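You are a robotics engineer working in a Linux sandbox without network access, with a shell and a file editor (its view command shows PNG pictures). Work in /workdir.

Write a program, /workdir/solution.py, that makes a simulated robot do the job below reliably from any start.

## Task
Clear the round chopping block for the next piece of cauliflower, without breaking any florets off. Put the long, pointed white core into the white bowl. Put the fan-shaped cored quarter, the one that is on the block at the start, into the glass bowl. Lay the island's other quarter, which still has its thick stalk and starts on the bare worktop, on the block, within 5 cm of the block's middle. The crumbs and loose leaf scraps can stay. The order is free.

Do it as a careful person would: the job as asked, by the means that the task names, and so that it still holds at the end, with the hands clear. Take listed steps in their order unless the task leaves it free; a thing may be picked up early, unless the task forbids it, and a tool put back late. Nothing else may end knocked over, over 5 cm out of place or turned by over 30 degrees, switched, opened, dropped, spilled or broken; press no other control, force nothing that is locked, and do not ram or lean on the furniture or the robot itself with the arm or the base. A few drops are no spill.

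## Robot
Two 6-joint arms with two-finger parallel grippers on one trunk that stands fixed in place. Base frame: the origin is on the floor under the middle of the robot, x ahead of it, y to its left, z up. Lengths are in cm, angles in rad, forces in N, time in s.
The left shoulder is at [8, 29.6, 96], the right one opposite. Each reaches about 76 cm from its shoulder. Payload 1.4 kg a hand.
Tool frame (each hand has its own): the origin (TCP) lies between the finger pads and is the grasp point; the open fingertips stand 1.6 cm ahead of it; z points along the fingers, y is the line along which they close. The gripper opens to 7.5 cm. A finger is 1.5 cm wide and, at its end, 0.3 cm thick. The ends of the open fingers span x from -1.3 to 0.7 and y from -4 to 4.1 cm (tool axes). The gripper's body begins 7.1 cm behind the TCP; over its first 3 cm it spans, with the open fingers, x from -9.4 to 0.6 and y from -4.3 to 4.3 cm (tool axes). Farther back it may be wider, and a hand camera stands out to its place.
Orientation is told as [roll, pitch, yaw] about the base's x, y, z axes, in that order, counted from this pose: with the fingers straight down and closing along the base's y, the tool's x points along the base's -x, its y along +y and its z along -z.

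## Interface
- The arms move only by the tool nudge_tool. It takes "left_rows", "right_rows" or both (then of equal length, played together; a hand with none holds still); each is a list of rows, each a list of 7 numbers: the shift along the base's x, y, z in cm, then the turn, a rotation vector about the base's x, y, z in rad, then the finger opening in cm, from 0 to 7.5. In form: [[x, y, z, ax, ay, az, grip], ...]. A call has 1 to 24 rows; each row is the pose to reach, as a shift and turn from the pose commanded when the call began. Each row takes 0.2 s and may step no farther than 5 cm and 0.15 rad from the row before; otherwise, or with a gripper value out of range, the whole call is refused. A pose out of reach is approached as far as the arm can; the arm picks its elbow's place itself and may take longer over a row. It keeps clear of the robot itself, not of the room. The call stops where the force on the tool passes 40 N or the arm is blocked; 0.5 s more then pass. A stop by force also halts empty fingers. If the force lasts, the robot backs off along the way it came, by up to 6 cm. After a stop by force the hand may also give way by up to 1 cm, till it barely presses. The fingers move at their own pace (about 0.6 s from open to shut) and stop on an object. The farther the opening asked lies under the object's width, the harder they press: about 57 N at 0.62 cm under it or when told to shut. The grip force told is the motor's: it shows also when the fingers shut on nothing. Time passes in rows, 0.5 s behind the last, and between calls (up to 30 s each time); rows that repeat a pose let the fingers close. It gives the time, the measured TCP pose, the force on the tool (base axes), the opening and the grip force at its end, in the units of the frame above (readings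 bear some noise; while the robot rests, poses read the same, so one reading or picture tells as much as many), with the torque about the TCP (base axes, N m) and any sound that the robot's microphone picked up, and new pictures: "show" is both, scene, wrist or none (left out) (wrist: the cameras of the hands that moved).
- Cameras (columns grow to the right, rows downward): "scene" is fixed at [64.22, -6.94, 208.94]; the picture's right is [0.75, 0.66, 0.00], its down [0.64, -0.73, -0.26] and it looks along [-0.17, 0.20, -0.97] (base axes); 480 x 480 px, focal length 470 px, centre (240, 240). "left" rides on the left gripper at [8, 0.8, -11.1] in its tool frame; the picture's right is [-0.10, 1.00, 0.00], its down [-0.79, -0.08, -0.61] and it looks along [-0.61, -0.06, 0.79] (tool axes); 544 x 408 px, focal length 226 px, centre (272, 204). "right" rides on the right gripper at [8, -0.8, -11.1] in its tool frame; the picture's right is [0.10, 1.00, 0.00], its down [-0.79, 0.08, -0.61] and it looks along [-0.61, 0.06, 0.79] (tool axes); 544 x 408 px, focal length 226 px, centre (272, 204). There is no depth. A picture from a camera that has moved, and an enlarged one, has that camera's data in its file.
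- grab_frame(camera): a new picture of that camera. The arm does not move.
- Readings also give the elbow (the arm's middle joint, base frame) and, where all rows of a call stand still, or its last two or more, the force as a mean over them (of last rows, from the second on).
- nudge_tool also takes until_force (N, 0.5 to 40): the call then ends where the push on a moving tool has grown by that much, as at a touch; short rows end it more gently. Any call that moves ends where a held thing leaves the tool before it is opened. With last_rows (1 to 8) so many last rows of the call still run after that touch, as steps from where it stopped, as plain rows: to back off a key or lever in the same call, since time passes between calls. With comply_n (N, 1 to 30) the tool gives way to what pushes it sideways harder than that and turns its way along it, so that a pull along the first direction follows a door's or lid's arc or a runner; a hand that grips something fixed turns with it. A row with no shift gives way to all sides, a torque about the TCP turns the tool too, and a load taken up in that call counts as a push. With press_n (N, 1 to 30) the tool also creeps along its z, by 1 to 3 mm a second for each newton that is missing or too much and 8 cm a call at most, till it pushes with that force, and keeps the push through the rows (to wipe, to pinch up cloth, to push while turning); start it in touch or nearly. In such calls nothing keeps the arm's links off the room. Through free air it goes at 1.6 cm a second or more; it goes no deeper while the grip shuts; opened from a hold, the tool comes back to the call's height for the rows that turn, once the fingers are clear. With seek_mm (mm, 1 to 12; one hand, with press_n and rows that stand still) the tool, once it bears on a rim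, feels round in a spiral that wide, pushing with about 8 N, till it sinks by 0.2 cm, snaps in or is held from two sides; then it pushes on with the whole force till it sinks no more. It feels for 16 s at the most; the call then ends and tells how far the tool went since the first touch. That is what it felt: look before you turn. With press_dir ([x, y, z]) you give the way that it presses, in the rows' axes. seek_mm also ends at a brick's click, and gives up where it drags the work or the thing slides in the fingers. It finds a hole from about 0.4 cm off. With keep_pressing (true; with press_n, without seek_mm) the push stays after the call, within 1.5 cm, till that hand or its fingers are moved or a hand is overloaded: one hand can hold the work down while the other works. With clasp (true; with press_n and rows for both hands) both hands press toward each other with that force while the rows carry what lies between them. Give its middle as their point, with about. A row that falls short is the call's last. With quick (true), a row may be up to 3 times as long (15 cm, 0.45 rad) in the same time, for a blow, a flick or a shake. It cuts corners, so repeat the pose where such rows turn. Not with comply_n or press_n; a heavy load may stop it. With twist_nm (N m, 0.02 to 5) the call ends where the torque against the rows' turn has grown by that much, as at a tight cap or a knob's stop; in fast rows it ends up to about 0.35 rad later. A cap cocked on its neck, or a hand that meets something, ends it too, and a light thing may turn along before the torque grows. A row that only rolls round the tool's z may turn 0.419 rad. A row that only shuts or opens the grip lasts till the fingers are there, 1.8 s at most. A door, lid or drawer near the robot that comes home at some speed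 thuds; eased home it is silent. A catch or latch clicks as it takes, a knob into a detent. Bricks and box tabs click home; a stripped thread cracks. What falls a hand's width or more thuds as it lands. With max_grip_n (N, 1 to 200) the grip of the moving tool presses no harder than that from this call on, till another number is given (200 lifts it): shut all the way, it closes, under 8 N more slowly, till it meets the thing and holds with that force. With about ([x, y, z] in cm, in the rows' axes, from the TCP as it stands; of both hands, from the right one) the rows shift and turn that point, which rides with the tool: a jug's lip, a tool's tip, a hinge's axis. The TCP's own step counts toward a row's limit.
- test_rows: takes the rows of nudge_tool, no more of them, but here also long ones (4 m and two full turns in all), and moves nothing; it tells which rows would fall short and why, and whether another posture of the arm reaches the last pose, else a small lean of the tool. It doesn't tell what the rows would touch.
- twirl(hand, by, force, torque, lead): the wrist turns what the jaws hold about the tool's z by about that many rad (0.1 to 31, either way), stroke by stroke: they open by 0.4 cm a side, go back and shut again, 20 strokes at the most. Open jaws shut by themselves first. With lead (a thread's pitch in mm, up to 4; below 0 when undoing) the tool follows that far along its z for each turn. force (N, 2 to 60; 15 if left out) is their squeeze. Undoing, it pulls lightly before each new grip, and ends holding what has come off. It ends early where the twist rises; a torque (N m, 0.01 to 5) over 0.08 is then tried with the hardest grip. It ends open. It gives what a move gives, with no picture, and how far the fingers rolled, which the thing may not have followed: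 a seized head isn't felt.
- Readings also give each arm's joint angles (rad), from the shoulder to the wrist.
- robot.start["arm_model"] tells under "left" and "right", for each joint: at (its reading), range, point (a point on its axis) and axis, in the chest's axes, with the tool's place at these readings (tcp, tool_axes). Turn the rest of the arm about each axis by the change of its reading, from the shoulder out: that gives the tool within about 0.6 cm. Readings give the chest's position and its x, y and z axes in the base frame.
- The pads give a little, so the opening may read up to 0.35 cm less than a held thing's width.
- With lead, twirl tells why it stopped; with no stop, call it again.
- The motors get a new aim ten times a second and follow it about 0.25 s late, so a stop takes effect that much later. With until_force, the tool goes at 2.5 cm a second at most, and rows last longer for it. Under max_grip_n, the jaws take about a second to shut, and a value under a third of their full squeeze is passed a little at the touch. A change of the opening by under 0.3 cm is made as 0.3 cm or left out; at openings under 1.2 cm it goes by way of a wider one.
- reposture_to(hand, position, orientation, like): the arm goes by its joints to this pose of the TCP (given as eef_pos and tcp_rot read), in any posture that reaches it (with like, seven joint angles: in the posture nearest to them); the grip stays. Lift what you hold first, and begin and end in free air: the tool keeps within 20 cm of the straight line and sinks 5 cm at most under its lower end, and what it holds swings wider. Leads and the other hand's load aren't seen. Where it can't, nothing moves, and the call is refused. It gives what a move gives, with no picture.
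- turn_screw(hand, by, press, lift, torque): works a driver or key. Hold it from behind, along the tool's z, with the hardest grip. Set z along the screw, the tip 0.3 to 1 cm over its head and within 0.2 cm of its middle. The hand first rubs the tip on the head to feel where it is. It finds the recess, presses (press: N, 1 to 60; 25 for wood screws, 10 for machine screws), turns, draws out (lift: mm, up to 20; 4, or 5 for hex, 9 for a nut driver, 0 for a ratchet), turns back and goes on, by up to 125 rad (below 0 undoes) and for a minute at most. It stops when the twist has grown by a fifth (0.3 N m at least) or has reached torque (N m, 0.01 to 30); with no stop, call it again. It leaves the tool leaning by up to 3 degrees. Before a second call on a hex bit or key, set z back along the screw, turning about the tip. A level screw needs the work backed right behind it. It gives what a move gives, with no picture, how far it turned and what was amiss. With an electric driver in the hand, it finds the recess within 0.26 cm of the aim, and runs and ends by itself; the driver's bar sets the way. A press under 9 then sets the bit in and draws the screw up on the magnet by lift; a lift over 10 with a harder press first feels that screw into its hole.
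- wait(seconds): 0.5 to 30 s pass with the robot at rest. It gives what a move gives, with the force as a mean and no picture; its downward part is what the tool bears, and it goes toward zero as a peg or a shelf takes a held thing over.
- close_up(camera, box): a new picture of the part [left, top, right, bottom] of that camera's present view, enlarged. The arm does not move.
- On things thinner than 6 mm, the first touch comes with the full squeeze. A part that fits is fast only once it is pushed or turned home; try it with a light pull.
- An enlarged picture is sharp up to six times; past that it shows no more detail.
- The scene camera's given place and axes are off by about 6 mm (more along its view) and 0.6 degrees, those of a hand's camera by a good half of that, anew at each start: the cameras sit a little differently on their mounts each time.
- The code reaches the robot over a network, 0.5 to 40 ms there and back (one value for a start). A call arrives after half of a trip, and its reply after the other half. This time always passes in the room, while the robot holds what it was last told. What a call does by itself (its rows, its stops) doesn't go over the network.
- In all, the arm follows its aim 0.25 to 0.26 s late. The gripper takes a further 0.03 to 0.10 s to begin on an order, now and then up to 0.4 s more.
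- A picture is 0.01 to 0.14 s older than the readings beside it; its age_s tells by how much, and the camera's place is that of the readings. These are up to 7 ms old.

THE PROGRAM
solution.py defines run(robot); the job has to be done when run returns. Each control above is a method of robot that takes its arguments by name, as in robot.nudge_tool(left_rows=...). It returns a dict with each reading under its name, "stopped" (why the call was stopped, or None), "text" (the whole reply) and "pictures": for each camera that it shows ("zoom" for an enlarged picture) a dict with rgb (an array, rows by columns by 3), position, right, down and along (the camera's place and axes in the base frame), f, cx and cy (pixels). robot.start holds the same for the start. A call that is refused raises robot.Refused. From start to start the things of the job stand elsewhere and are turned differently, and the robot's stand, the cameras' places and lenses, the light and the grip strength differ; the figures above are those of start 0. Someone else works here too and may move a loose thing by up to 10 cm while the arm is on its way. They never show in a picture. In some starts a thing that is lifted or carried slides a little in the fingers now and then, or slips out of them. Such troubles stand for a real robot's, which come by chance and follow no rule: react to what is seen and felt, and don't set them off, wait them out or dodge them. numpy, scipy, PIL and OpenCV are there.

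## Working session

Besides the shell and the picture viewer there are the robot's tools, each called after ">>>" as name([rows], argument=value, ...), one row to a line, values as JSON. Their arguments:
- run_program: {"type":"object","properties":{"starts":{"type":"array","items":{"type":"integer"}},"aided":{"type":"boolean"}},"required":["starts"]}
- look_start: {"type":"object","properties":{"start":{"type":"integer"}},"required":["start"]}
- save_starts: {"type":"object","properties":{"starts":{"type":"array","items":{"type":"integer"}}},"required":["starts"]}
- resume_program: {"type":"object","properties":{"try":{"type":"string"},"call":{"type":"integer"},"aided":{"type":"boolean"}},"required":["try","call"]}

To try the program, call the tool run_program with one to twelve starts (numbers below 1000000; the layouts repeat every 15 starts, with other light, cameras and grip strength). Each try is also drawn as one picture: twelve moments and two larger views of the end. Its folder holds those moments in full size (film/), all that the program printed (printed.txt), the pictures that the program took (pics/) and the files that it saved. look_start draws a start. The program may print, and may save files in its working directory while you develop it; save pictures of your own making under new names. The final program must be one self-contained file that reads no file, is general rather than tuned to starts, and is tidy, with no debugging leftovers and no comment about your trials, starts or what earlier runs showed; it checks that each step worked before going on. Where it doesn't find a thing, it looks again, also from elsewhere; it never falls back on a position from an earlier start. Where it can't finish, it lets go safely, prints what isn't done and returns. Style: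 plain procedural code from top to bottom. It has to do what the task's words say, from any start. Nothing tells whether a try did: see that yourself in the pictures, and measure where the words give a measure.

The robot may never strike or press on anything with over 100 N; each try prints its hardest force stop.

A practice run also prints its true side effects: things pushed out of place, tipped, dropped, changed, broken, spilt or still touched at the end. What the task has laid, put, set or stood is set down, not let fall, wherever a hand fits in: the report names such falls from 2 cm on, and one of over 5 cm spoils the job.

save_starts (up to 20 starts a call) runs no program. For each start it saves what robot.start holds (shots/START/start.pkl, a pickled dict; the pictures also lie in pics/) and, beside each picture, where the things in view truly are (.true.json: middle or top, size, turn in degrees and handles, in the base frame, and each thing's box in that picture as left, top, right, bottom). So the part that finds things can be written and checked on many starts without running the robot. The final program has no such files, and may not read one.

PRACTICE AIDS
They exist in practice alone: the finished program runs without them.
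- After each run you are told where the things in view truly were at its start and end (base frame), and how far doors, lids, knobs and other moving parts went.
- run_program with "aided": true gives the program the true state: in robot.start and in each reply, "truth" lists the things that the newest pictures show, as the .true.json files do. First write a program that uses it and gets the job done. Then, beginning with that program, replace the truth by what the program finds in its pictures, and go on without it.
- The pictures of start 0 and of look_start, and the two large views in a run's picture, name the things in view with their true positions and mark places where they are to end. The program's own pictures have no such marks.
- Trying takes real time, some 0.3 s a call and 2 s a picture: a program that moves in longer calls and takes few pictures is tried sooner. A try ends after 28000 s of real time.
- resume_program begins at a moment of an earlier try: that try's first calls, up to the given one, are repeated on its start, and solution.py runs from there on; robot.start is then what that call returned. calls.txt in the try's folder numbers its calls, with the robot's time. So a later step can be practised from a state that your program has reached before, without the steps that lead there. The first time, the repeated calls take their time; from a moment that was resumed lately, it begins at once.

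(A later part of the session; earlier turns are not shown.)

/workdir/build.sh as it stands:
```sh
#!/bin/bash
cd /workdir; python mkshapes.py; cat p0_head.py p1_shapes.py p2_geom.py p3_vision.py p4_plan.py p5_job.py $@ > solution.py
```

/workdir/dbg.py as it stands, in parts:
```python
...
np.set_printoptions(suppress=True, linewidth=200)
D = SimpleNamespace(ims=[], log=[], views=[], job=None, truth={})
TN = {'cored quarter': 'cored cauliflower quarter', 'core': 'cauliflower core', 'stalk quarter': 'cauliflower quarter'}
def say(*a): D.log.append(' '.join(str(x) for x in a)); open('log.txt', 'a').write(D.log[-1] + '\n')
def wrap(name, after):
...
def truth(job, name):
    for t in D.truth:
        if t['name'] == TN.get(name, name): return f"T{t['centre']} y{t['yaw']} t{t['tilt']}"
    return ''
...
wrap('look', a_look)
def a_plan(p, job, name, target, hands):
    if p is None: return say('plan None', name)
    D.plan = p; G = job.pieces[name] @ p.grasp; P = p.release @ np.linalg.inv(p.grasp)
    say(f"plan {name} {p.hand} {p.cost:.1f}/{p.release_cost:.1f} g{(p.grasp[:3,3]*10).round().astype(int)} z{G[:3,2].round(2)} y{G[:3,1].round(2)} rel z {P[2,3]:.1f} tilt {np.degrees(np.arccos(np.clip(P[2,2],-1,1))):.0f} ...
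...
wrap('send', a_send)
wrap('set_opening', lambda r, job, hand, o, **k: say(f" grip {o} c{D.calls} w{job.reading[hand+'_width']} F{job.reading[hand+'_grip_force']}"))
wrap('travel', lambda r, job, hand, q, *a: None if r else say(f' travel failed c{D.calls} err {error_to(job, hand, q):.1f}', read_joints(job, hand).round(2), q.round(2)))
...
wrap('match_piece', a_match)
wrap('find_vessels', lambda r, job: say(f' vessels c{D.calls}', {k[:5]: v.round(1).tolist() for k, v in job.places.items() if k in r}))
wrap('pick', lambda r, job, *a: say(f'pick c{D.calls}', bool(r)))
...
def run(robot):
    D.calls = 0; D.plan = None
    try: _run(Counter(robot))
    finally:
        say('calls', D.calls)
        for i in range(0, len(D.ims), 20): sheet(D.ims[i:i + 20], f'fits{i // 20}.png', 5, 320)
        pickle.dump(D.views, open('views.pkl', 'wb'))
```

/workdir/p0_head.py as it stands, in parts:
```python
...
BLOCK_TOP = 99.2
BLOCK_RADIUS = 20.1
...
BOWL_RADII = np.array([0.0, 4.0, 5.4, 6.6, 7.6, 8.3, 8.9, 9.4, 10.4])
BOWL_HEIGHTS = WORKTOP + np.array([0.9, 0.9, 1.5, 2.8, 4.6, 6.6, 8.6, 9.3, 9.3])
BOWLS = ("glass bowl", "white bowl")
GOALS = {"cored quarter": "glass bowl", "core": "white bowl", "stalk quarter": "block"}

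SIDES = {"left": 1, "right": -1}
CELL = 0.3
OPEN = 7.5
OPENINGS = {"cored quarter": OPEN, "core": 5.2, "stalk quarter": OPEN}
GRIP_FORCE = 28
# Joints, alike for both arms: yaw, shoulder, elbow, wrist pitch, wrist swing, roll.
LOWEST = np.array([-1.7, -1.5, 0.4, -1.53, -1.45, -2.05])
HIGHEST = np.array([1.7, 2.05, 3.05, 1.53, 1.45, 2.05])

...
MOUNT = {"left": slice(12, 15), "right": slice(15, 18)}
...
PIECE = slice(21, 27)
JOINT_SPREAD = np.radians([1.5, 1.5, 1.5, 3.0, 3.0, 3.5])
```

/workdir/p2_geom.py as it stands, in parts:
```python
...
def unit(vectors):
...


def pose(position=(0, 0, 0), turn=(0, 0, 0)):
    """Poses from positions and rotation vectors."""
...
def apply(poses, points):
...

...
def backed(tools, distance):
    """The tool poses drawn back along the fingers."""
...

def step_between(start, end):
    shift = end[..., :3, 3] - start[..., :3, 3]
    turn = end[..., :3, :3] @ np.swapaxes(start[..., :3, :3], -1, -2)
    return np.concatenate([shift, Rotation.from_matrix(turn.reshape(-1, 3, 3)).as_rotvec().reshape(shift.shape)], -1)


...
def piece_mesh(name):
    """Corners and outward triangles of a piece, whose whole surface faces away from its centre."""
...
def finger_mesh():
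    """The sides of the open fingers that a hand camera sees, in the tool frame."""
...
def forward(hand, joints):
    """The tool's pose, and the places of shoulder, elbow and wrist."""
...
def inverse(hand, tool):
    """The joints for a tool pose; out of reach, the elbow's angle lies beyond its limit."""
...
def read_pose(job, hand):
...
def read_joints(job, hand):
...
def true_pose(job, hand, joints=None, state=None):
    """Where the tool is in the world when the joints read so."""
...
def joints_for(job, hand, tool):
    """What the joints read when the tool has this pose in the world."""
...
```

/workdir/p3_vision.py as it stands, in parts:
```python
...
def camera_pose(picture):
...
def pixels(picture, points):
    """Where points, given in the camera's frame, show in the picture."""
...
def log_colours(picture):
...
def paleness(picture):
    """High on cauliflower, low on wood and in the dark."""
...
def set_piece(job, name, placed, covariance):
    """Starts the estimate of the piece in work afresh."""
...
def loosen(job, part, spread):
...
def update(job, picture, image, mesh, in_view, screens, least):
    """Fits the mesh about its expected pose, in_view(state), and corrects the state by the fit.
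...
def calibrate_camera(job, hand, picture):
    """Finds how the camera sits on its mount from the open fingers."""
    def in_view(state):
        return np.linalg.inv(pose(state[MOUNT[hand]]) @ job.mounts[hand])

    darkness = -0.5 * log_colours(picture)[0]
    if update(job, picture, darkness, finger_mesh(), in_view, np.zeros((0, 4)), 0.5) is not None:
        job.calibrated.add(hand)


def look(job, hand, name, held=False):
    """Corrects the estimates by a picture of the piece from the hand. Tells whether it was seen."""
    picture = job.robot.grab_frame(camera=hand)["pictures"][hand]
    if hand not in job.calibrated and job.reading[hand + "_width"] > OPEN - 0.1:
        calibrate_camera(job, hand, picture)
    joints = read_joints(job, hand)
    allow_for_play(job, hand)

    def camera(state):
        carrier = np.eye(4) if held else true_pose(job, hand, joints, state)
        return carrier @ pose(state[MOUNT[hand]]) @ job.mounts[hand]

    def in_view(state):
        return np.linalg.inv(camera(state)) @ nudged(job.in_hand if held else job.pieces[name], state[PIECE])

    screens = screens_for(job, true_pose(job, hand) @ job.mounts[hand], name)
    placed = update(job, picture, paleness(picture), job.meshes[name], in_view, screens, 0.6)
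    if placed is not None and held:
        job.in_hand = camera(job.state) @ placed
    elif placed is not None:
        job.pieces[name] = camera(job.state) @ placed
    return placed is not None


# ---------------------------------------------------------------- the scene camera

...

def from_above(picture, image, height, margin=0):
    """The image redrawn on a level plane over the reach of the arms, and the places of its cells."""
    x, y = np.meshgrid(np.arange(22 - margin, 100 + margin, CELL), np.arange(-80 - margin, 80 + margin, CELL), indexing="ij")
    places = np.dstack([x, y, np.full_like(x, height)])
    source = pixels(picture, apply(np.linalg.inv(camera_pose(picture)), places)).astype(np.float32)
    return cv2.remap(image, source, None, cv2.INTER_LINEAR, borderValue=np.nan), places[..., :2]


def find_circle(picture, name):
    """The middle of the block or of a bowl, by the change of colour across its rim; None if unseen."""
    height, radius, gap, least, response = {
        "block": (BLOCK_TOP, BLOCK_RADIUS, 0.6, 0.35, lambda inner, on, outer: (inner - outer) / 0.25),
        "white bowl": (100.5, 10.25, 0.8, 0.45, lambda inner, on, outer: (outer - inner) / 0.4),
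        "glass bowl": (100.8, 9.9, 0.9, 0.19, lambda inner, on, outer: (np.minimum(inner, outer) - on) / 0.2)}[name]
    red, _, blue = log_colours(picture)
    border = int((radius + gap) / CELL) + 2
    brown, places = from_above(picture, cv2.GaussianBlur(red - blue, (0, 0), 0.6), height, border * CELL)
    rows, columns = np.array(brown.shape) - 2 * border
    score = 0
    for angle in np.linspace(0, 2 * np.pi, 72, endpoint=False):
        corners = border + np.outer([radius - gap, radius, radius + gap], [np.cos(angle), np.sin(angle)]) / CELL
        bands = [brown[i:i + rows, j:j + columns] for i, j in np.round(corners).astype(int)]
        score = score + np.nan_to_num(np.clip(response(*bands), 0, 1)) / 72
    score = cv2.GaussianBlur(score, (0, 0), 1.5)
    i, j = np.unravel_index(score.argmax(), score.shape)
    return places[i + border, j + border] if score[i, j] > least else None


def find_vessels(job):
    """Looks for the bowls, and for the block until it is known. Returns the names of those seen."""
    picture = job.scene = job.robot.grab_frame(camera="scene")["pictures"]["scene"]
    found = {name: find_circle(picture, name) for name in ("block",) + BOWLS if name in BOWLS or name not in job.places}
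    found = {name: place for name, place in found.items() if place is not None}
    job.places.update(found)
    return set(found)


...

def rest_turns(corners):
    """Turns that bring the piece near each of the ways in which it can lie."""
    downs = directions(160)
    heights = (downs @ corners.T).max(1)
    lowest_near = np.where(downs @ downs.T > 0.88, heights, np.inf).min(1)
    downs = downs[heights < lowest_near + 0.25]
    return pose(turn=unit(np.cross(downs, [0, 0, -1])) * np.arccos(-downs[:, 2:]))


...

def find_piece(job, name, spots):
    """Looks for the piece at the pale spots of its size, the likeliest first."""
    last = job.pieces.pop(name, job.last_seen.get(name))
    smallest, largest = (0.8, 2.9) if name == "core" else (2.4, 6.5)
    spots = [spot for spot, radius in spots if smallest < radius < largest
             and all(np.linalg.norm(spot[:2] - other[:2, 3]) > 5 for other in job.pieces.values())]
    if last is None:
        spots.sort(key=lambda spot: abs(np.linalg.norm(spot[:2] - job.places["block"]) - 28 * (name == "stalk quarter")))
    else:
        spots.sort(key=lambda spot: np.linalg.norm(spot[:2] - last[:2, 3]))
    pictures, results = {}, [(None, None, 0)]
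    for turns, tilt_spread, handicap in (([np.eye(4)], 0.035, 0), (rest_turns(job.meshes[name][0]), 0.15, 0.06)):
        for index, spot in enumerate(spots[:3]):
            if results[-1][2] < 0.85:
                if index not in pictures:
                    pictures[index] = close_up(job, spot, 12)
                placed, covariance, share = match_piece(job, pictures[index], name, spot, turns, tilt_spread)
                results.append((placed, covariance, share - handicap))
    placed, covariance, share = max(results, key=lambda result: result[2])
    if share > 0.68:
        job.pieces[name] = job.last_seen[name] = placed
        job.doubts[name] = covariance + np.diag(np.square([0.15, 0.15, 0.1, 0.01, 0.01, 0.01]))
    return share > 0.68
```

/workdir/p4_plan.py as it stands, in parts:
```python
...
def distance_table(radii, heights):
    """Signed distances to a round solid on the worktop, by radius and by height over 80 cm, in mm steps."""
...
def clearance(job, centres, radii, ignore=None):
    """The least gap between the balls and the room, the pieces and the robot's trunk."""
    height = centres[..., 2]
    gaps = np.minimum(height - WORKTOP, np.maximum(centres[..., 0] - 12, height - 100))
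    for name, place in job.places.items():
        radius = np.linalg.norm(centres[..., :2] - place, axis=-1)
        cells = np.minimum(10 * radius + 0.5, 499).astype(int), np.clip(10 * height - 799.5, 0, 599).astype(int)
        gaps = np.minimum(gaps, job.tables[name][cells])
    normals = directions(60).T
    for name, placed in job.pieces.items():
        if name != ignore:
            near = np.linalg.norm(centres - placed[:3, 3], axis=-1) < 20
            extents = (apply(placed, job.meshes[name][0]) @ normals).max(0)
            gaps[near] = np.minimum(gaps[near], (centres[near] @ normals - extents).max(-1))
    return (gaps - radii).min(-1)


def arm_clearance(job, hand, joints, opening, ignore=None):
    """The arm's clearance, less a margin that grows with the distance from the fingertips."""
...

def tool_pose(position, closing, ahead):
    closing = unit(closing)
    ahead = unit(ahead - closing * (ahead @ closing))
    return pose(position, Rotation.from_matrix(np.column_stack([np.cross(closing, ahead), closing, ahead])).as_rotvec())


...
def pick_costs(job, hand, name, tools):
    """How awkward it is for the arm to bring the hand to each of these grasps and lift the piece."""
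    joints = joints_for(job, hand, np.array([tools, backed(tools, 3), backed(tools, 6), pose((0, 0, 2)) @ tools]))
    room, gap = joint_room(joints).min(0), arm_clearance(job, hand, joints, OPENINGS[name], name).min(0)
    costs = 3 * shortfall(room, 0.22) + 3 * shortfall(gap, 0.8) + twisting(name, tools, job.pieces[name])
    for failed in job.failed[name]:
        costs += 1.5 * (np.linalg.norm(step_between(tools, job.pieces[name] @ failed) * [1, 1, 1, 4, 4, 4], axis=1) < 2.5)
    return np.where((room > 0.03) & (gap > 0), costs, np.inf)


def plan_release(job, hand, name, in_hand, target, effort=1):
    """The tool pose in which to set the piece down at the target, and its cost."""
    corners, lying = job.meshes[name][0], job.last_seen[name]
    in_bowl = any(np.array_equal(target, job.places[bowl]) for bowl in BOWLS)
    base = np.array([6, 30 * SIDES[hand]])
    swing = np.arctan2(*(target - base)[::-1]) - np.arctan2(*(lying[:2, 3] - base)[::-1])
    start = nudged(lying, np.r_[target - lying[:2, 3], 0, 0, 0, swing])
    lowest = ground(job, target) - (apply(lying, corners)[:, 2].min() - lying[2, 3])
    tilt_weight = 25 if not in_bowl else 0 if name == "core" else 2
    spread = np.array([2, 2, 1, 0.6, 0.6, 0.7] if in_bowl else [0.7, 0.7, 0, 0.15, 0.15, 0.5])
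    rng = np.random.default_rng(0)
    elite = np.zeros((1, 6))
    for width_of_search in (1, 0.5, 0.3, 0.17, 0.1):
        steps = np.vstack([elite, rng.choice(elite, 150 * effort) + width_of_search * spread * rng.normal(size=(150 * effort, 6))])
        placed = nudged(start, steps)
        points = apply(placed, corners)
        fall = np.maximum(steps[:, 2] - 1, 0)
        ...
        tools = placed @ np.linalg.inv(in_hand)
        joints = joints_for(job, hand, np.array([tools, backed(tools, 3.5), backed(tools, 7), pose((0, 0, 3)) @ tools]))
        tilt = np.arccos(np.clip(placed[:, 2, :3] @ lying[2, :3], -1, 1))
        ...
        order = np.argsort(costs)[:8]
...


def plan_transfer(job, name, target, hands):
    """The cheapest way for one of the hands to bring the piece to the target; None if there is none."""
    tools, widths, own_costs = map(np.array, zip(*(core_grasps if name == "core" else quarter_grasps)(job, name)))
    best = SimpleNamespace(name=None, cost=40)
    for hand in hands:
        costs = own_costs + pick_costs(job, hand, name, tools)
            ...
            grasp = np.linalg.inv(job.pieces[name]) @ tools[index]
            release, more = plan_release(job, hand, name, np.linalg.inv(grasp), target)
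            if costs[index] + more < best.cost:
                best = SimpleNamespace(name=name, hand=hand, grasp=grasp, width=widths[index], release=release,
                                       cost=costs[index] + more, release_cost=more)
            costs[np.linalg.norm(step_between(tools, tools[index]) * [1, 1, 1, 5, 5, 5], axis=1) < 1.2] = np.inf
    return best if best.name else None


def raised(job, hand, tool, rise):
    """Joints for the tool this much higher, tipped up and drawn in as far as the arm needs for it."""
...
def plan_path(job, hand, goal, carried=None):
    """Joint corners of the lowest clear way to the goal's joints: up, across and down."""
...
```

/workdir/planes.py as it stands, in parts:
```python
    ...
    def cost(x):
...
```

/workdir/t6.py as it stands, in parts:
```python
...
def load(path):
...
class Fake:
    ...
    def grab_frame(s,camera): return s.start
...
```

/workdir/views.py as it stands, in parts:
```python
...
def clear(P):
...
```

```bash
cd /workdir && python - <<'E'
s=open('p3_vision.py').read()
a=s.index('# ---------------------------------------------------------------- the scene camera')
b=s.index('def from_above(')
s=s[:a]+'''# ---------------------------------------------------------------- finding things on the island

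def overview(job, camera):
    """A picture to search in, with the camera's place in the world."""
    picture = dict(job.robot.grab_frame(camera=camera)["pictures"][camera], camera=camera)
    if camera in SIDES:
        view = true_pose(job, camera) @ pose(job.state[MOUNT[camera]]) @ job.mounts[camera]
        picture.update(zip(("right", "down", "along", "position"), view[:3].T))
    return picture


def close_up(job, picture, point, radius):
    """The scene picture enlarged around a point. A hand's picture is near enough as it is."""
    if picture["camera"] in SIDES:
        return picture
    local = apply(np.linalg.inv(camera_pose(picture)), point[None])[0]
    half = picture["f"] * radius / local[2]
    middle = np.clip(pixels(picture, local), half, np.array(picture["rgb"].shape[1::-1]) - half)
    box = np.r_[middle - half, middle + half].astype(int).tolist()
    return job.robot.close_up(camera="scene", box=box)["pictures"]["zoom"]


'''+s[b:]
s=s.replace('''    """The middle of the block or of a bowl, by the change of colour across its rim; None if unseen."""''','''    """The middle of the block or of a bowl, by the change of colour across its rim, and how
    clearly it shows: over 1 where that is beyond doubt."""''')
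s=s.replace("return places[i + border, j + border] if score[i, j] > least else None","return places[i + border, j + border], score[i, j] / least")
a=s.index('def find_vessels('); b=s.index('def rest_turns(')
s=s[:a]+'''def find_vessels(job, picture):
    """Looks for the block and the bowls, which may be partly hidden. Returns the names of those seen."""
    seen = set()
    for name in VESSELS:
        place, clarity = find_circle(picture, name)
        if name in job.places and clarity > 0.5 and np.linalg.norm(place - job.places[name]) < 1:
            seen.add(name)
        elif clarity > 1:
            job.places[name] = place
            seen.add(name)
    return seen


def pale_spots(job, picture):
    """Middles and inner radii of the pale patches on the wood, outside the white bowl."""
    pale, places = from_above(picture, cv2.GaussianBlur(paleness(picture), (0, 0), 0.7), BLOCK_TOP)
    from_block, from_bowl = (np.linalg.norm(places - job.places[name], axis=2) for name in ("block", "white bowl"))
    on_block = from_block < BLOCK_RADIUS - 0.5
    wood = np.where(on_block, np.nanmedian(pale[on_block]), np.nanmedian(pale[(from_bowl > 12) & (from_bowl < 22) & ~on_block]))
    white = np.nanmedian(pale[from_bowl < 8])
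    mask = (pale > wood + 0.35 * (white - wood)) & (from_bowl > 11)
    labels, _ = ndimage.label(ndimage.binary_fill_holes(ndimage.binary_opening(mask, iterations=2)))
    small = [False] + [max(part.stop - part.start for part in box) * CELL < 35 for box in ndimage.find_objects(labels)]
    depth = cv2.GaussianBlur(ndimage.distance_transform_edt(np.array(small)[labels]) * CELL, (0, 0), 1)
    peaks = (depth == ndimage.maximum_filter(depth, 17)) & (depth > 0.8)
    return [(np.r_[place, BLOCK_TOP], radius) for place, radius in zip(places[peaks], depth[peaks])]


def is_filled(job, picture, bowl, spots):
    """Whether a piece lies in the bowl: it shows pale in the glass one and greenish in the white one."""
    if bowl == "glass bowl":
        return any(radius > 2.4 and np.linalg.norm(spot[:2] - job.places[bowl]) < 7 for spot, radius in spots)
    _, green, blue = log_colours(picture)
    tint, places = from_above(picture, cv2.GaussianBlur(green - blue, (0, 0), 0.7), 96)
    radius = np.linalg.norm(places - job.places[bowl], axis=2)
    return (tint[radius < 7.5] > np.nanmedian(tint[radius < 9]) + 0.06).sum() * CELL ** 2 > 8


'''+s[b:]
s=s.replace('def find_piece(job, name, spots):','def find_piece(job, picture, name, spots):')
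s=s.replace("    last = job.pieces.pop(name, job.last_seen.get(name))\n","    last = job.last_seen.get(name)\n")
s=s.replace("""other in job.pieces.values())]
    if last""","""other in job.pieces.values())
             and np.linalg.norm(spot[:2] - job.places["glass bowl"]) > 10.5]
    if last""")
s=s.replace("close_up(job, spot, 12)","close_up(job, picture, spot, 12)")
s=s.replace("    return share > 0.68\n","")
s=s.replace('''    if update(job, picture, darkness, finger_mesh(), in_view, np.zeros((0, 4)), 0.5) is not None:
        job.calibrated.add(hand)
''','''    update(job, picture, darkness, finger_mesh(), in_view, np.zeros((0, 4)), 0.6)
''')
s=s.replace('''    if hand not in job.calibrated and job.reading[hand + "_width"] > OPEN - 0.1:
        calibrate_camera(job, hand, picture)
''','')
open('p3_vision.py','w').write(s)

s=open('p0_head.py').read()
s=s.replace('GOALS = {','VESSELS = ("block",) + BOWLS\nGOALS = {')
open('p0_head.py','w').write(s)

s=open('p2_geom.py').read()
s=s.replace('''def step_between(''','''def withdrawn(name, tools, distance):
    """The tool poses drawn away from a piece: along the fingers, and from the core upward as well."""
    way = unit([0, 0, float(name == "core")] - tools[..., :3, 2])
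    return pose(distance * way) @ tools


def step_between(''')
open('p2_geom.py','w').write(s)

s=open('p4_plan.py').read()
s=s.replace('''    for name, place in job.places.items():
        radius = np.linalg.norm(centres[..., :2] - place, axis=-1)
''','''    for name in job.places.keys() & VESSELS:
        radius = np.linalg.norm(centres[..., :2] - job.places[name], axis=-1)
''')
s=s.replace('''def plan_release(job, hand, name, in_hand, target, effort=1):
    """The tool pose in which to set the piece down at the target, and its cost."""
    corners, lying = job.meshes[name][0], job.last_seen[name]
    in_bowl = any(np.array_equal(target, job.places[bowl]) for bowl in BOWLS)
''','''def plan_release(job, hand, name, in_hand, goal, effort=1):
    """The tool pose in which to set the piece down at the goal, and its cost."""
    corners, lying, target, in_bowl = job.meshes[name][0], job.last_seen[name], job.places[goal], goal in BOWLS
''')
s=s.replace("np.array([tools, backed(tools, 3.5), backed(tools, 7), pose((0, 0, 3)) @ tools])","np.array([withdrawn(name, tools, way) for way in (0, 3, 6)] + [pose((0, 0, 3)) @ tools])")
s=s.replace('''def plan_transfer(job, name, target, hands):
    """The cheapest way for one of the hands to bring the piece to the target; None if there is none."""''','''def plan_transfer(job, name, goal, hands, favoured=None):
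    """The cheapest way for one of the hands to bring the piece to the goal; None if there is none."""''')
s=s.replace('''    best = SimpleNamespace(name=None, cost=40)
''','''    if favoured is not None:
        own_costs = own_costs - 1.5 * (grasp_distance(tools, job.pieces[name] @ favoured) < 1.2)
    best = SimpleNamespace(name=None, cost=40)
''')
s=s.replace("np.linalg.inv(grasp), target)","np.linalg.inv(grasp), goal)")
s=s.replace("SimpleNamespace(name=name, hand=hand,","SimpleNamespace(name=name, goal=goal, hand=hand,")
s=s.replace("costs[np.linalg.norm(step_between(tools, tools[index]) * [1, 1, 1, 5, 5, 5], axis=1) < 1.2]","costs[grasp_distance(tools, tools[index]) < 1.2]")
s=s.replace("(np.linalg.norm(step_between(tools, job.pieces[name] @ failed) * [1, 1, 1, 4, 4, 4], axis=1) < 2.5)","(grasp_distance(tools, job.pieces[name] @ failed) < 2.8)")
s=s.replace('''def tool_pose(''','''def grasp_distance(first, second):
    """How much two poses differ, a radian counting as 5 cm."""
    return np.linalg.norm(step_between(first, second) * [1, 1, 1, 5, 5, 5], axis=-1)


def tool_pose(''')
open('p4_plan.py','w').write(s)
E
cat > p5_job.py <<'E'


# ---------------------------------------------------------------- moving

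def send(job, hand, tools, **options):
    """Moves the hand through these tool poses, as they would read. Tells whether nothing stopped it."""
    start = read_pose(job, hand)
    for first in range(0, len(tools), 24):
        part = tools[first:first + 24]
        rows = [step + [job.opening[hand]] for step in step_between(start, part).tolist()]
        try:
            job.reading = job.robot.nudge_tool(**{hand + "_rows": rows}, **options)
        except job.robot.Refused:
            return False
        if job.reading["stopped"]:
            return False
        start = part[-1]
    return True


def follow(job, hand, corners, stride):
    """Moves by the joints from where the arm is through these corners, the stride in cm a row."""
    path, start = [], read_joints(job, hand)
    for corner in corners:
        tools = forward(hand, np.linspace(start, corner, 21))[0]
        steps = step_between(tools[:-1], tools[1:])
        length = 20 * max(np.linalg.norm(steps[:, :3], axis=1).max(), 28 * np.linalg.norm(steps[:, 3:], axis=1).max())
        path += list(np.linspace(start, corner, int(length / stride) + 2)[1:])
        start = corner
    return send(job, hand, forward(hand, np.array(path))[0])


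def error_to(job, hand, joints):
    """How far the hand is from where it is at these joints, a degree counting as 0.15 cm."""
    step = step_between(read_pose(job, hand), forward(hand, joints)[0])
    return np.linalg.norm(step * [1, 1, 1, 8.6, 8.6, 8.6])


def settle(job, hand, joints, stride=1.0, tolerance=0.25, tries=3):
    """Goes to these joints and makes up for what the soft arm falls short."""
    joints = np.clip(joints, LOWEST, HIGHEST)
    for _ in range(tries):
        if error_to(job, hand, joints) > tolerance and not follow(job, hand, [joints], stride):
            return False
    return True


def travel(job, hand, joints, carried=None):
    """Goes to these joints over whatever is in the way. Tells whether the hand got there."""
    corners = plan_path(job, hand, joints, carried)
    stride = 2.0 if carried else 3.5
    if not (settle(job, hand, corners[1], stride, 1.0, 2) and follow(job, hand, corners[2:], stride)):
        return False
    return settle(job, hand, joints, 1.0, 0.5, 2) and error_to(job, hand, joints) < 3


def set_opening(job, hand, opening, **options):
    job.opening[hand] = opening
    return send(job, hand, np.array([read_pose(job, hand)] * 3), **options)


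def parked(hand):
    """Joints with the hand up and aside, out of the scene camera's view of the island."""
    return np.array([0.7 * SIDES[hand], -0.65, 1.75, 1.1, 0, 0])


def park(job, hand):
    for _ in range(3):
        if error_to(job, hand, parked(hand)) > 3:
            travel(job, hand, parked(hand))


def unfold(job, hand):
    """Takes the hand from its first pose straight up, before anything about the island is known."""
    tool = pose((-3, 0, 0)) @ true_pose(job, hand)
    rises = np.linspace(0, max(114 - tool[2, 3], 0), 5)[1:]
    follow(job, hand, [raised(job, hand, tool, rise) for rise in rises] + [parked(hand)], 3.5)


# ---------------------------------------------------------------- picking up and setting down

def viewpoint(job, hand, tool):
    """Joints for a first look along the way to a grasp, well clear of everything."""
    for distance, rise in product((11, 8), range(0, 12, 2)):
        joints = raised(job, hand, backed(tool, distance), rise)
        if arm_clearance(job, hand, joints, OPEN) > 1.8:
            break
    return joints


def aim(job, plan):
    """Looks at the piece from close by. Returns the plan that then suits, or None if it isn't there."""
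    hand, name = plan.hand, plan.name
    set_piece(job, name, job.pieces[name], job.doubts[name])
    for _ in range(3):
        if not (travel(job, hand, viewpoint(job, hand, job.pieces[name] @ plan.grasp)) and look(job, hand, name)):
            return None
        before, plan = plan, plan_transfer(job, name, plan.goal, [hand], plan.grasp)
        if plan is None or grasp_distance(before.grasp, plan.grasp) < 2:
            return plan
    return None


def reach_in(job, plan):
    """Brings the open fingers around the piece, looking on the way. Tells whether they got there."""
    hand, name = plan.hand, plan.name
    lay = job.pieces[name]
    job.opening[hand] = OPENINGS[name]
    for distance in (6, 3.5, 1.7, 0):
        for _ in range(3):
            tool = backed(job.pieces[name] @ plan.grasp, distance)
            if not settle(job, hand, joints_for(job, hand, tool), 0.6, 0.15):
                return False
            loosen(job, PIECE, [0.2, 0.2, 0.1, 0.03, 0.03, 0.03] if distance < 3 else [0.03] * 3 + [0.003] * 3)
            if not look(job, hand, name) or np.linalg.norm(step_between(lay, job.pieces[name])[:2]) > 3:
                return False
            miss = (np.linalg.inv(backed(job.pieces[name] @ plan.grasp, distance)) @ true_pose(job, hand))[:3, 3]
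            if (np.abs(miss) < ([0.5, 0.2, 0.5] if distance < 6 else 1)).all():
                break
    return (np.abs(miss) < 0.8).all()


def is_holding(job, hand):
    if job.reading["stopped"]:
        set_opening(job, hand, 0)
    return job.reading[hand + "_width"] > 0.6


def pick(job, plan):
    """Grips the piece and lifts it a little. Tells whether it is in the hand."""
    hand, name = plan.hand, plan.name
    if not reach_in(job, plan):
        return False
    job.last_seen[name] = job.pieces[name]
    job.in_hand = np.linalg.inv(true_pose(job, hand)) @ job.pieces[name]
    set_opening(job, hand, 0, max_grip_n=GRIP_FORCE)
    if not plan.width - 1.5 < job.reading[hand + "_width"] < OPENINGS[name] - 0.05:
        return False
    job.handled.add(name)
    settle(job, hand, raised(job, hand, true_pose(job, hand), 3), 0.6, 0.5)
    return is_holding(job, hand)


def look_at_held(job, plan):
    """Finds how the piece sits between the fingers now: it may have slid, or swung about the pads."""
    swing = np.r_[np.cross([0, 1, 0], job.in_hand[:3, 3]), 0, 1, 0]
    for spread in (1, 2.5):
        job.covariance[PIECE] = job.covariance[:, PIECE] = 0
        job.covariance[PIECE, PIECE] = (0.15 * spread) ** 2 * np.outer(swing, swing)
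        loosen(job, PIECE, spread * np.array([0.4, 0.3, 0.4, 0.08, 0.05, 0.08]))
        if look(job, plan.hand, plan.name, held=True):
            break


def hover(job, plan, goal):
    """Carries the piece to just above the goal. Returns the tool pose to let go in, or None."""
    hand, name = plan.hand, plan.name
    release, _ = plan_release(job, hand, name, job.in_hand, goal, 4)
    bottom = apply(release @ job.in_hand, job.meshes[name][0])[:, 2].min()
    rise = max(BOWL_HEIGHTS[-1] + 1.5 - bottom, 3) if goal in BOWLS else 3
    return release if travel(job, hand, raised(job, hand, release, rise), name) else None


def lower(job, plan, release):
    """Lowers the piece until the hand no longer follows, and eases off what the arm presses."""
    hand = plan.hand
    planned = forward(hand, joints_for(job, hand, release))[0]
    settle(job, hand, inverse(hand, pose((0, 0, 2)) @ planned), 1.0, 0.4)
    lag = 0
    for _ in range(12):
        here = read_pose(job, hand)
        if lag > 2.2 or here[2, 3] < planned[2, 3] - 1.5 or not send(job, hand, pose(np.outer([1, 2, 3], [0, 0, -0.25])) @ here):
            break
        lag = max(lag + 0.75 + read_pose(job, hand)[2, 3] - here[2, 3], 0)
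    ease = lag - SAGS[plan.name]
    if ease > 0:
        send(job, hand, pose(np.outer([1, 2, 3], [0, 0, ease / 3])) @ read_pose(job, hand))


def place(job, plan):
    """Carries the piece to its goal and lowers it there; failing that, to where it was picked up."""
    hand, name = plan.hand, plan.name
    job.places["origin"] = job.pieces.pop(name)[:2, 3]
    look_at_held(job, plan)
    stepped_back = False
    for goal in [plan.goal] * 5 + ["origin"] * 2:
        target, before = job.places[goal], job.in_hand
        release = hover(job, plan, goal)
        if not is_holding(job, hand):
            break
        look_at_held(job, plan)
        seen = find_vessels(job, overview(job, "scene"))
        if goal in BOWLS and goal not in seen and not stepped_back:
            stepped_back = True
            hover(job, plan, "origin")
            find_vessels(job, overview(job, "scene"))
        elif release is not None and np.array_equal(job.places[goal], target) and grasp_distance(before, job.in_hand) < 1:
            lower(job, plan, release)
            break
    job.pieces[name] = job.last_seen[name] = true_pose(job, hand) @ job.in_hand


def let_go(job, plan):
    """Opens the fingers and draws them away."""
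    hand, name = plan.hand, plan.name
    tool = true_pose(job, hand)
    set_opening(job, hand, OPENINGS[name])
    for distance in (3, 6):
        settle(job, hand, raised(job, hand, withdrawn(name, tool, distance), 0), 0.6, 0.7, 2)
    job.opening[hand] = OPEN


# ---------------------------------------------------------------- the job

def start_job(robot):
    job = SimpleNamespace(robot=robot, reading=robot.start, places={}, pieces={}, last_seen={}, doubts={},
                          handled=set(), stowed=set(), in_hand=None, state=np.zeros(27))
    job.covariance = np.diag(np.square(np.r_[JOINT_SPREAD, JOINT_SPREAD, [0.25] * 6, 1, 1, 0.3, [0] * 6]))
    job.meshes = {name: piece_mesh(name) for name in GOALS}
    job.failed = {name: [] for name in GOALS}
    job.tables = {name: distance_table(BOWL_RADII, BOWL_HEIGHTS) for name in BOWLS}
    job.tables["block"] = distance_table([0, BLOCK_RADIUS], [BLOCK_TOP, BLOCK_TOP])
    job.opening = {hand: OPEN for hand in SIDES}
    job.last_joints = {hand: read_joints(job, hand) for hand in SIDES}
    job.mounts = {hand: np.linalg.inv(read_pose(job, hand)) @ camera_pose(robot.start["pictures"][hand]) for hand in SIDES}
    return job


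def survey(job):
    """Finds the vessels and the pieces with the scene camera, and what it misses with the hands' cameras."""
    job.pieces, job.stowed, seen = {}, set(), set()
    for camera, yaw in (("scene", 0), ("scene", 0), ("left", -0.4), ("right", 0.4), ("left", 0.1), ("right", -0.1)):
        if camera in SIDES:
            travel(job, camera, np.array([yaw, -0.25, 1.35, 1.45, 0, 0]))
        picture = overview(job, camera)
        seen |= find_vessels(job, picture) if len(seen) < len(VESSELS) else seen
        if len(seen) == len(VESSELS):
            spots = pale_spots(job, picture)
            for name, goal in GOALS.items():
                if name in job.handled and goal in BOWLS and is_filled(job, picture, goal, spots):
                    job.stowed.add(name)
                elif name not in job.pieces and name not in job.stowed:
                    find_piece(job, picture, name, spots)
        if camera in SIDES:
            park(job, camera)
        if len(job.pieces) + len(job.stowed) == len(GOALS):
            break


def from_middle(job, name):
    return np.linalg.norm(job.pieces[name][:2, 3] - job.places["block"]) if name in job.pieces else np.inf


def is_done(job, name):
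    return name in job.stowed if GOALS[name] in BOWLS else from_middle(job, name) < 3


def next_plan(job):
    """A plan for the first piece that is not at its goal and can be brought there, or None."""
    for name in job.pieces:
        crowded = GOALS[name] == "block" and any(from_middle(job, other) < 14 for other in GOALS if other != name)
        plan = None if is_done(job, name) or crowded else plan_transfer(job, name, GOALS[name], list(SIDES))
        if plan:
            return plan
    return None


def run(robot):
    job = start_job(robot)
    for hand in SIDES:
        calibrate_camera(job, hand, robot.start["pictures"][hand])
        unfold(job, hand)
    survey(job)
    for _ in range(14):
        first = next_plan(job)
        if first is None:
            break
        plan = aim(job, first)
        if plan:
            if pick(job, plan):
                place(job, plan)
            else:
                job.failed[plan.name].append(plan.grasp)
            let_go(job, plan)
        else:
            job.failed[first.name].append(first.grasp)
        park(job, first.hand)
        survey(job)
    for name, goal in GOALS.items():
        if not is_done(job, name):
            print(f"Not done: the {name} was not seen {'in' if goal in BOWLS else 'on the middle of'} the {goal}.")
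E
python - <<'E'
s=open('/workdir/p0_head.py').read()
s=s.replace("GRIP_FORCE = 28\n",'GRIP_FORCE = 28\n# How far each piece\'s weight pulls the soft arm down.\nSAGS = {"cored quarter": 1.8, "core": 0.4, "stalk quarter": 2.0}\n')
open('/workdir/p0_head.py','w').write(s)
s=open('/workdir/dbg.py').read()
s=s.replace("def a_plan(p, job, name, target, hands):","def a_plan(p, job, name, *a):")
s=s.replace("wrap('find_vessels', lambda r, job: say(f' vessels c{D.calls}', {k[:5]: v.round(1).tolist() for k, v in job.places.items() if k in r}))","""D.circ = []
wrap('find_circle', lambda r, p, name: D.circ.append(f'{name[:5]} {r[0].round(1)} {r[1]:.1f}'))
def a_ves(r, job, p): say(f' vessels c{D.calls}', p['camera'], *D.circ); D.circ.clear()
wrap('find_vessels', a_ves)
wrap('survey', lambda r, job: say(f'survey c{D.calls}', list(job.pieces), job.stowed))
def a_lower(r, job, plan, release):
    P = true_pose(job, plan.hand); say(f' lowered c{D.calls} off', (P - release)[:3, 3].round(1), 'com', (P @ job.in_hand)[:3, 3].round(1), 'F', job.reading[plan.hand + '_contact_force']); probe(job, plan); D.z = P[2, 3]
wrap('lower', a_lower)
HUB = {'cored quarter': [-1.1, 0.8, 2.5], 'core': [-0.3, 1.7, 1.3], 'stalk quarter': [-0.1, -0.2, 3.6]}
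def probe(job, plan):
    if not D.aided: return
    job.robot.grab_frame(camera=plan.hand)
    e = apply(true_pose(job, plan.hand) @ job.in_hand, np.array([HUB[plan.name]]))[0] - np.r_[job.places['block'] - D.block, 0]
    say('  est', e.round(1), truth(job, plan.name), truth(job, plan.goal))
wrap('let_go', lambda r, job, plan: None)""")
s=s.replace("w{job.reading[hand+'_width']} F{job.reading[hand+'_grip_force']}\"","w{job.reading[hand+'_width']} F{job.reading[hand+'_grip_force']} dz {true_pose(job, hand)[2, 3] - D.z if o else 0:.1f}\"")
s=s.replace("D.calls = 0; D.plan = None","D.calls = 0; D.plan = None; D.z = 0; D.aided = 'truth' in robot.start\n    if D.aided: D.block = np.array([t['centre'][:2] for t in robot.start['truth'] if t['name'] == 'chopping block'][0])")
s=s.replace("T{t['centre']} y{t['yaw']} t{t['tilt']}","T{t['centre']} y{t['yaw']:.0f} t{t['tilt']}")
s=s.replace("truth={})","truth=[], calls=0)")
open('/workdir/dbg.py','w').write(s)
E
./build.sh dbg.py && python -c "import solution" && python -m pyflakes solution.py 2>&1 | head; python -c "
import json;d=json.load(open('shots/0/pics/000_scene.true.json'));print([t for t in d['things'] if 'block' in t['name']])"
```

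```text
python3.13: No module named pyflakes
[{'name': 'chopping block', 'top': [65.0, 45.0, 99.2], 'size': [28.0, 28.0], 'yaw': 90.0}]
```

```bash
cd /workdir && sed -i "s/t\['centre'\]\[:2\] for t in robot.start/t['top'][:2] for t in robot.start/; s/if t\['name'\] == TN.get(name, name): return/if t['name'] == TN.get(name, name) and 'centre' in t: return/" dbg.py && ./build.sh dbg.py && cat > lg.sh <<'E'
#!/bin/bash
# short log: lg.sh run-number [pattern to drop]
for d in /workdir/runs/$1_*; do echo "== $d"; grep -v -E "${2:-^ look|^ match|^ vessels|^ fingers}" $d/log.txt | cut -c1-${3:-170}; done
E
chmod +x lg.sh
```

```text
(no output)
```

>>> run_program(starts=[6,0,5], aided=true)

```text
start 6: the program ran to its end; ended at 464 s after 406 calls; force stops 0; side effects: none; picture: runs/013_start6/film.png
truly, at the start (base frame, cm): cauliflower core middle [61.2, 29.8, 102.0], turned 90.0 degrees; white bowl middle [75.0, -7.0, 95.9], turned 90.0 degrees; cored cauliflower quarter middle [60.4, 11.8, 105.4], turned 90.0 degrees; glass bowl middle [51.6, -14.5, 96.1], turned 7.0 degrees; cauliflower quarter middle [45.0, 3.9, 98.4], turned -90.0 degrees; chopping block top [65.0, 25.0, 99.2], turned 90.0 degrees; cauliflower floret middle [44.6, 9.4, 95.1], turned -90.0 degrees; small leaf scrap middle [54.2, 22.6, 99.5], turned 90.0 degrees; cauliflower floret middle [42.3, 6.0, 94.0], turned -90.0 degrees; green leaf scrap middle [53.8, 17.9, 99.7], turned 90.0 degrees; cauliflower floret middle [47.3, 6.4, 93.9], turned -90.0 degrees; cauliflower floret middle [42.2, 2.4, 94.4], turned -90.0 degrees; cauliflower floret middle [47.8, 2.6, 94.2], turned -90.0 degrees; cauliflower floret middle [42.8, 1.0, 96.5], turned -90.0 degrees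; cauliflower floret middle [47.6, 1.4, 96.4], turned -90.0 degrees; cauliflower leaf middle [47.7, 0.2, 96.7], turned -90.0 degrees
truly, at the end (base frame, cm): cauliflower core middle [71.8, 23.8, 102.2], turned 122.0 degrees; white bowl middle [75.0, -7.0, 95.9], turned 90.0 degrees; cored cauliflower quarter middle [50.1, -14.6, 98.2], turned 82.0 degrees; glass bowl middle [51.6, -14.5, 96.1], turned 7.0 degrees; cauliflower quarter middle [45.0, 3.9, 98.4], turned -90.0 degrees; chopping block top [65.0, 25.0, 99.2], turned 90.0 degrees; small leaf scrap middle [54.2, 22.6, 99.5], turned 90.0 degrees; cauliflower floret middle [52.0, -20.0, 98.3], turned 82.0 degrees; cauliflower floret middle [49.1, -18.5, 96.0], turned 82.0 degrees; cauliflower crumb middle [51.7, 15.6, 99.4], turned 90.0 degrees; green leaf scrap middle [53.8, 17.9, 99.7], turned 90.0 degrees; cauliflower floret middle [48.2, -14.8, 94.8], turned 82.0 degrees; cauliflower floret middle [47.5, -12.6, 97.1], turned 82.0 degrees
truly, parts that move: west island top drawer slides from 0 (shut) to 420 (open) mm: 0 at the start, 0 to 0 on the way, 0 at the end
Not done: the core was not seen in the white bowl.
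Not done: the stalk quarter was not seen on the middle of the block.

start 0: the program ran to its end; ended at 183 s after 160 calls; force stops 0; side effects: none; picture: runs/013_start0/film.png
truly, at the start (base frame, cm): cauliflower core middle [61.2, 49.8, 102.0], turned 90.0 degrees; white bowl middle [75.0, 13.0, 95.9], turned 90.0 degrees; cored cauliflower quarter middle [60.4, 31.8, 105.4], turned 90.0 degrees; glass bowl middle [49.2, -2.5, 96.1], turned 74.0 degrees; cauliflower quarter middle [45.0, 23.9, 98.4], turned -90.0 degrees; chopping block top [65.0, 45.0, 99.2], turned 90.0 degrees; cauliflower floret middle [42.3, 26.0, 94.0], turned -90.0 degrees; cauliflower floret middle [42.2, 22.4, 94.4], turned -90.0 degrees; cauliflower floret middle [42.8, 21.0, 96.5], turned -90.0 degrees; cauliflower floret middle [44.6, 29.4, 95.1], turned -90.0 degrees; cauliflower floret middle [47.3, 26.4, 93.9], turned -90.0 degrees; cauliflower floret middle [47.8, 22.6, 94.2], turned -90.0 degrees; cauliflower floret middle [47.6, 21.4, 96.4], turned -90.0 degrees; cauliflower leaf middle [47.7, 20.2, 96.7], turned -90.0 degrees; green leaf scrap middle [53.8, 37.9, 99.7], turned 90.0 degrees; small leaf scrap middle [54.2, 42.6, 99.5], turned 90.0 degrees
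truly, at the end (base frame, cm): cauliflower core middle [75.3, 14.1, 95.9], turned -29.0 degrees; white bowl middle [75.0, 13.0, 95.9], turned 90.0 degrees; cored cauliflower quarter middle [49.1, 0.0, 97.6], turned 47.0 degrees; glass bowl middle [49.2, -2.5, 96.1], turned 75.0 degrees; cauliflower quarter middle [64.1, 46.1, 106.2], turned -109.0 degrees; small leaf scrap middle [54.2, 42.6, 99.5], turned 90.0 degrees; green leaf scrap middle [53.8, 37.9, 99.7], turned 90.0 degrees; cauliflower floret middle [61.0, 44.0, 104.3], turned -109.0 degrees; cauliflower floret middle [61.0, 45.5, 102.2], turned -109.0 degrees; cauliflower floret middle [62.2, 48.9, 101.8], turned -109.0 degrees; pale leaf rib middle [61.8, 39.3, 99.8], turned 90.0 degrees; cauliflower crumb middle [61.2, 56.4, 99.3], turned 90.0 degrees
truly, parts that move: west island top drawer slides from 0 (shut) to 420 (open) mm: 0 at the start, 0 to 0 on the way, 0 at the end

start 5: the program ran to its end; ended at 554 s after 433 calls; force stops 0; side effects: none; picture: runs/013_start5/film.png
truly, at the start (base frame, cm): cauliflower core middle [56.2, 4.8, 102.0], turned 90.0 degrees; white bowl middle [70.0, -32.0, 95.9], turned 90.0 degrees; cored cauliflower quarter middle [55.4, -13.2, 105.4], turned 90.0 degrees; glass bowl middle [45.5, -51.4, 96.1], turned -13.0 degrees; cauliflower quarter middle [40.0, -21.1, 98.4], turned -90.0 degrees; chopping block top [60.0, 0.0, 99.2], turned 90.0 degrees; cauliflower floret middle [37.8, -24.0, 96.5], turned -90.0 degrees; cauliflower leaf middle [42.7, -24.8, 96.7], turned -90.0 degrees; cauliflower floret middle [37.2, -22.6, 94.4], turned -90.0 degrees; cauliflower floret middle [42.6, -23.6, 96.4], turned -90.0 degrees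; cauliflower floret middle [42.8, -22.4, 94.2], turned -90.0 degrees; cauliflower floret middle [37.3, -19.0, 94.0], turned -90.0 degrees; cauliflower floret middle [42.3, -18.6, 93.9], turned -90.0 degrees; cauliflower floret middle [39.6, -15.6, 95.1], turned -90.0 degrees; east island top drawer middle [55.2, 25.0, 76.2], slid to 0.0 (shut 0.0, open 42.0); small leaf scrap middle [49.2, -2.4, 99.5], turned 90.0 degrees
truly, at the end (base frame, cm): cauliflower core middle [58.8, 8.2, 102.0], turned 137.0 degrees; white bowl middle [70.0, -32.0, 95.9], turned 90.0 degrees; cored cauliflower quarter middle [45.5, -49.6, 98.3], turned -3.0 degrees; glass bowl middle [45.5, -51.4, 96.1], turned -13.0 degrees; cauliflower quarter middle [40.0, -21.1, 98.4], turned -90.0 degrees; chopping block top [60.0, 0.0, 99.2], turned 90.0 degrees; cauliflower floret middle [40.3, -52.0, 98.3], turned -3.0 degrees; cauliflower floret middle [41.6, -48.9, 96.1], turned -3.0 degrees; cauliflower floret middle [42.2, -53.5, 95.8], turned -3.0 degrees; cauliflower floret middle [45.2, -47.6, 95.0], turned -3.0 degrees; cauliflower floret middle [47.3, -46.8, 97.2], turned -3.0 degrees; cauliflower floret middle [37.8, -24.0, 96.5], turned -90.0 degrees; cauliflower floret middle [46.2, -53.3, 94.7], turned -3.0 degrees; cauliflower leaf middle [42.7, -24.8, 96.7], turned -90.0 degrees; cauliflower floret middle [48.3, -51.6, 95.5], turned -3.0 degrees; cauliflower floret middle [37.2, -22.6, 94.4], turned -90.0 degrees
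truly, parts that move: east island top drawer slides from 0 (shut) to 420 (open) mm: 0 at the start, 0 to 0 on the way, 0 at the end; west island top drawer slides from 0 (shut) to 420 (open) mm: 0 at the start, 0 to 0 on the way, 0 at the end
Not done: the core was not seen in the white bowl.
Not done: the stalk quarter was not seen on the middle of the block.
```

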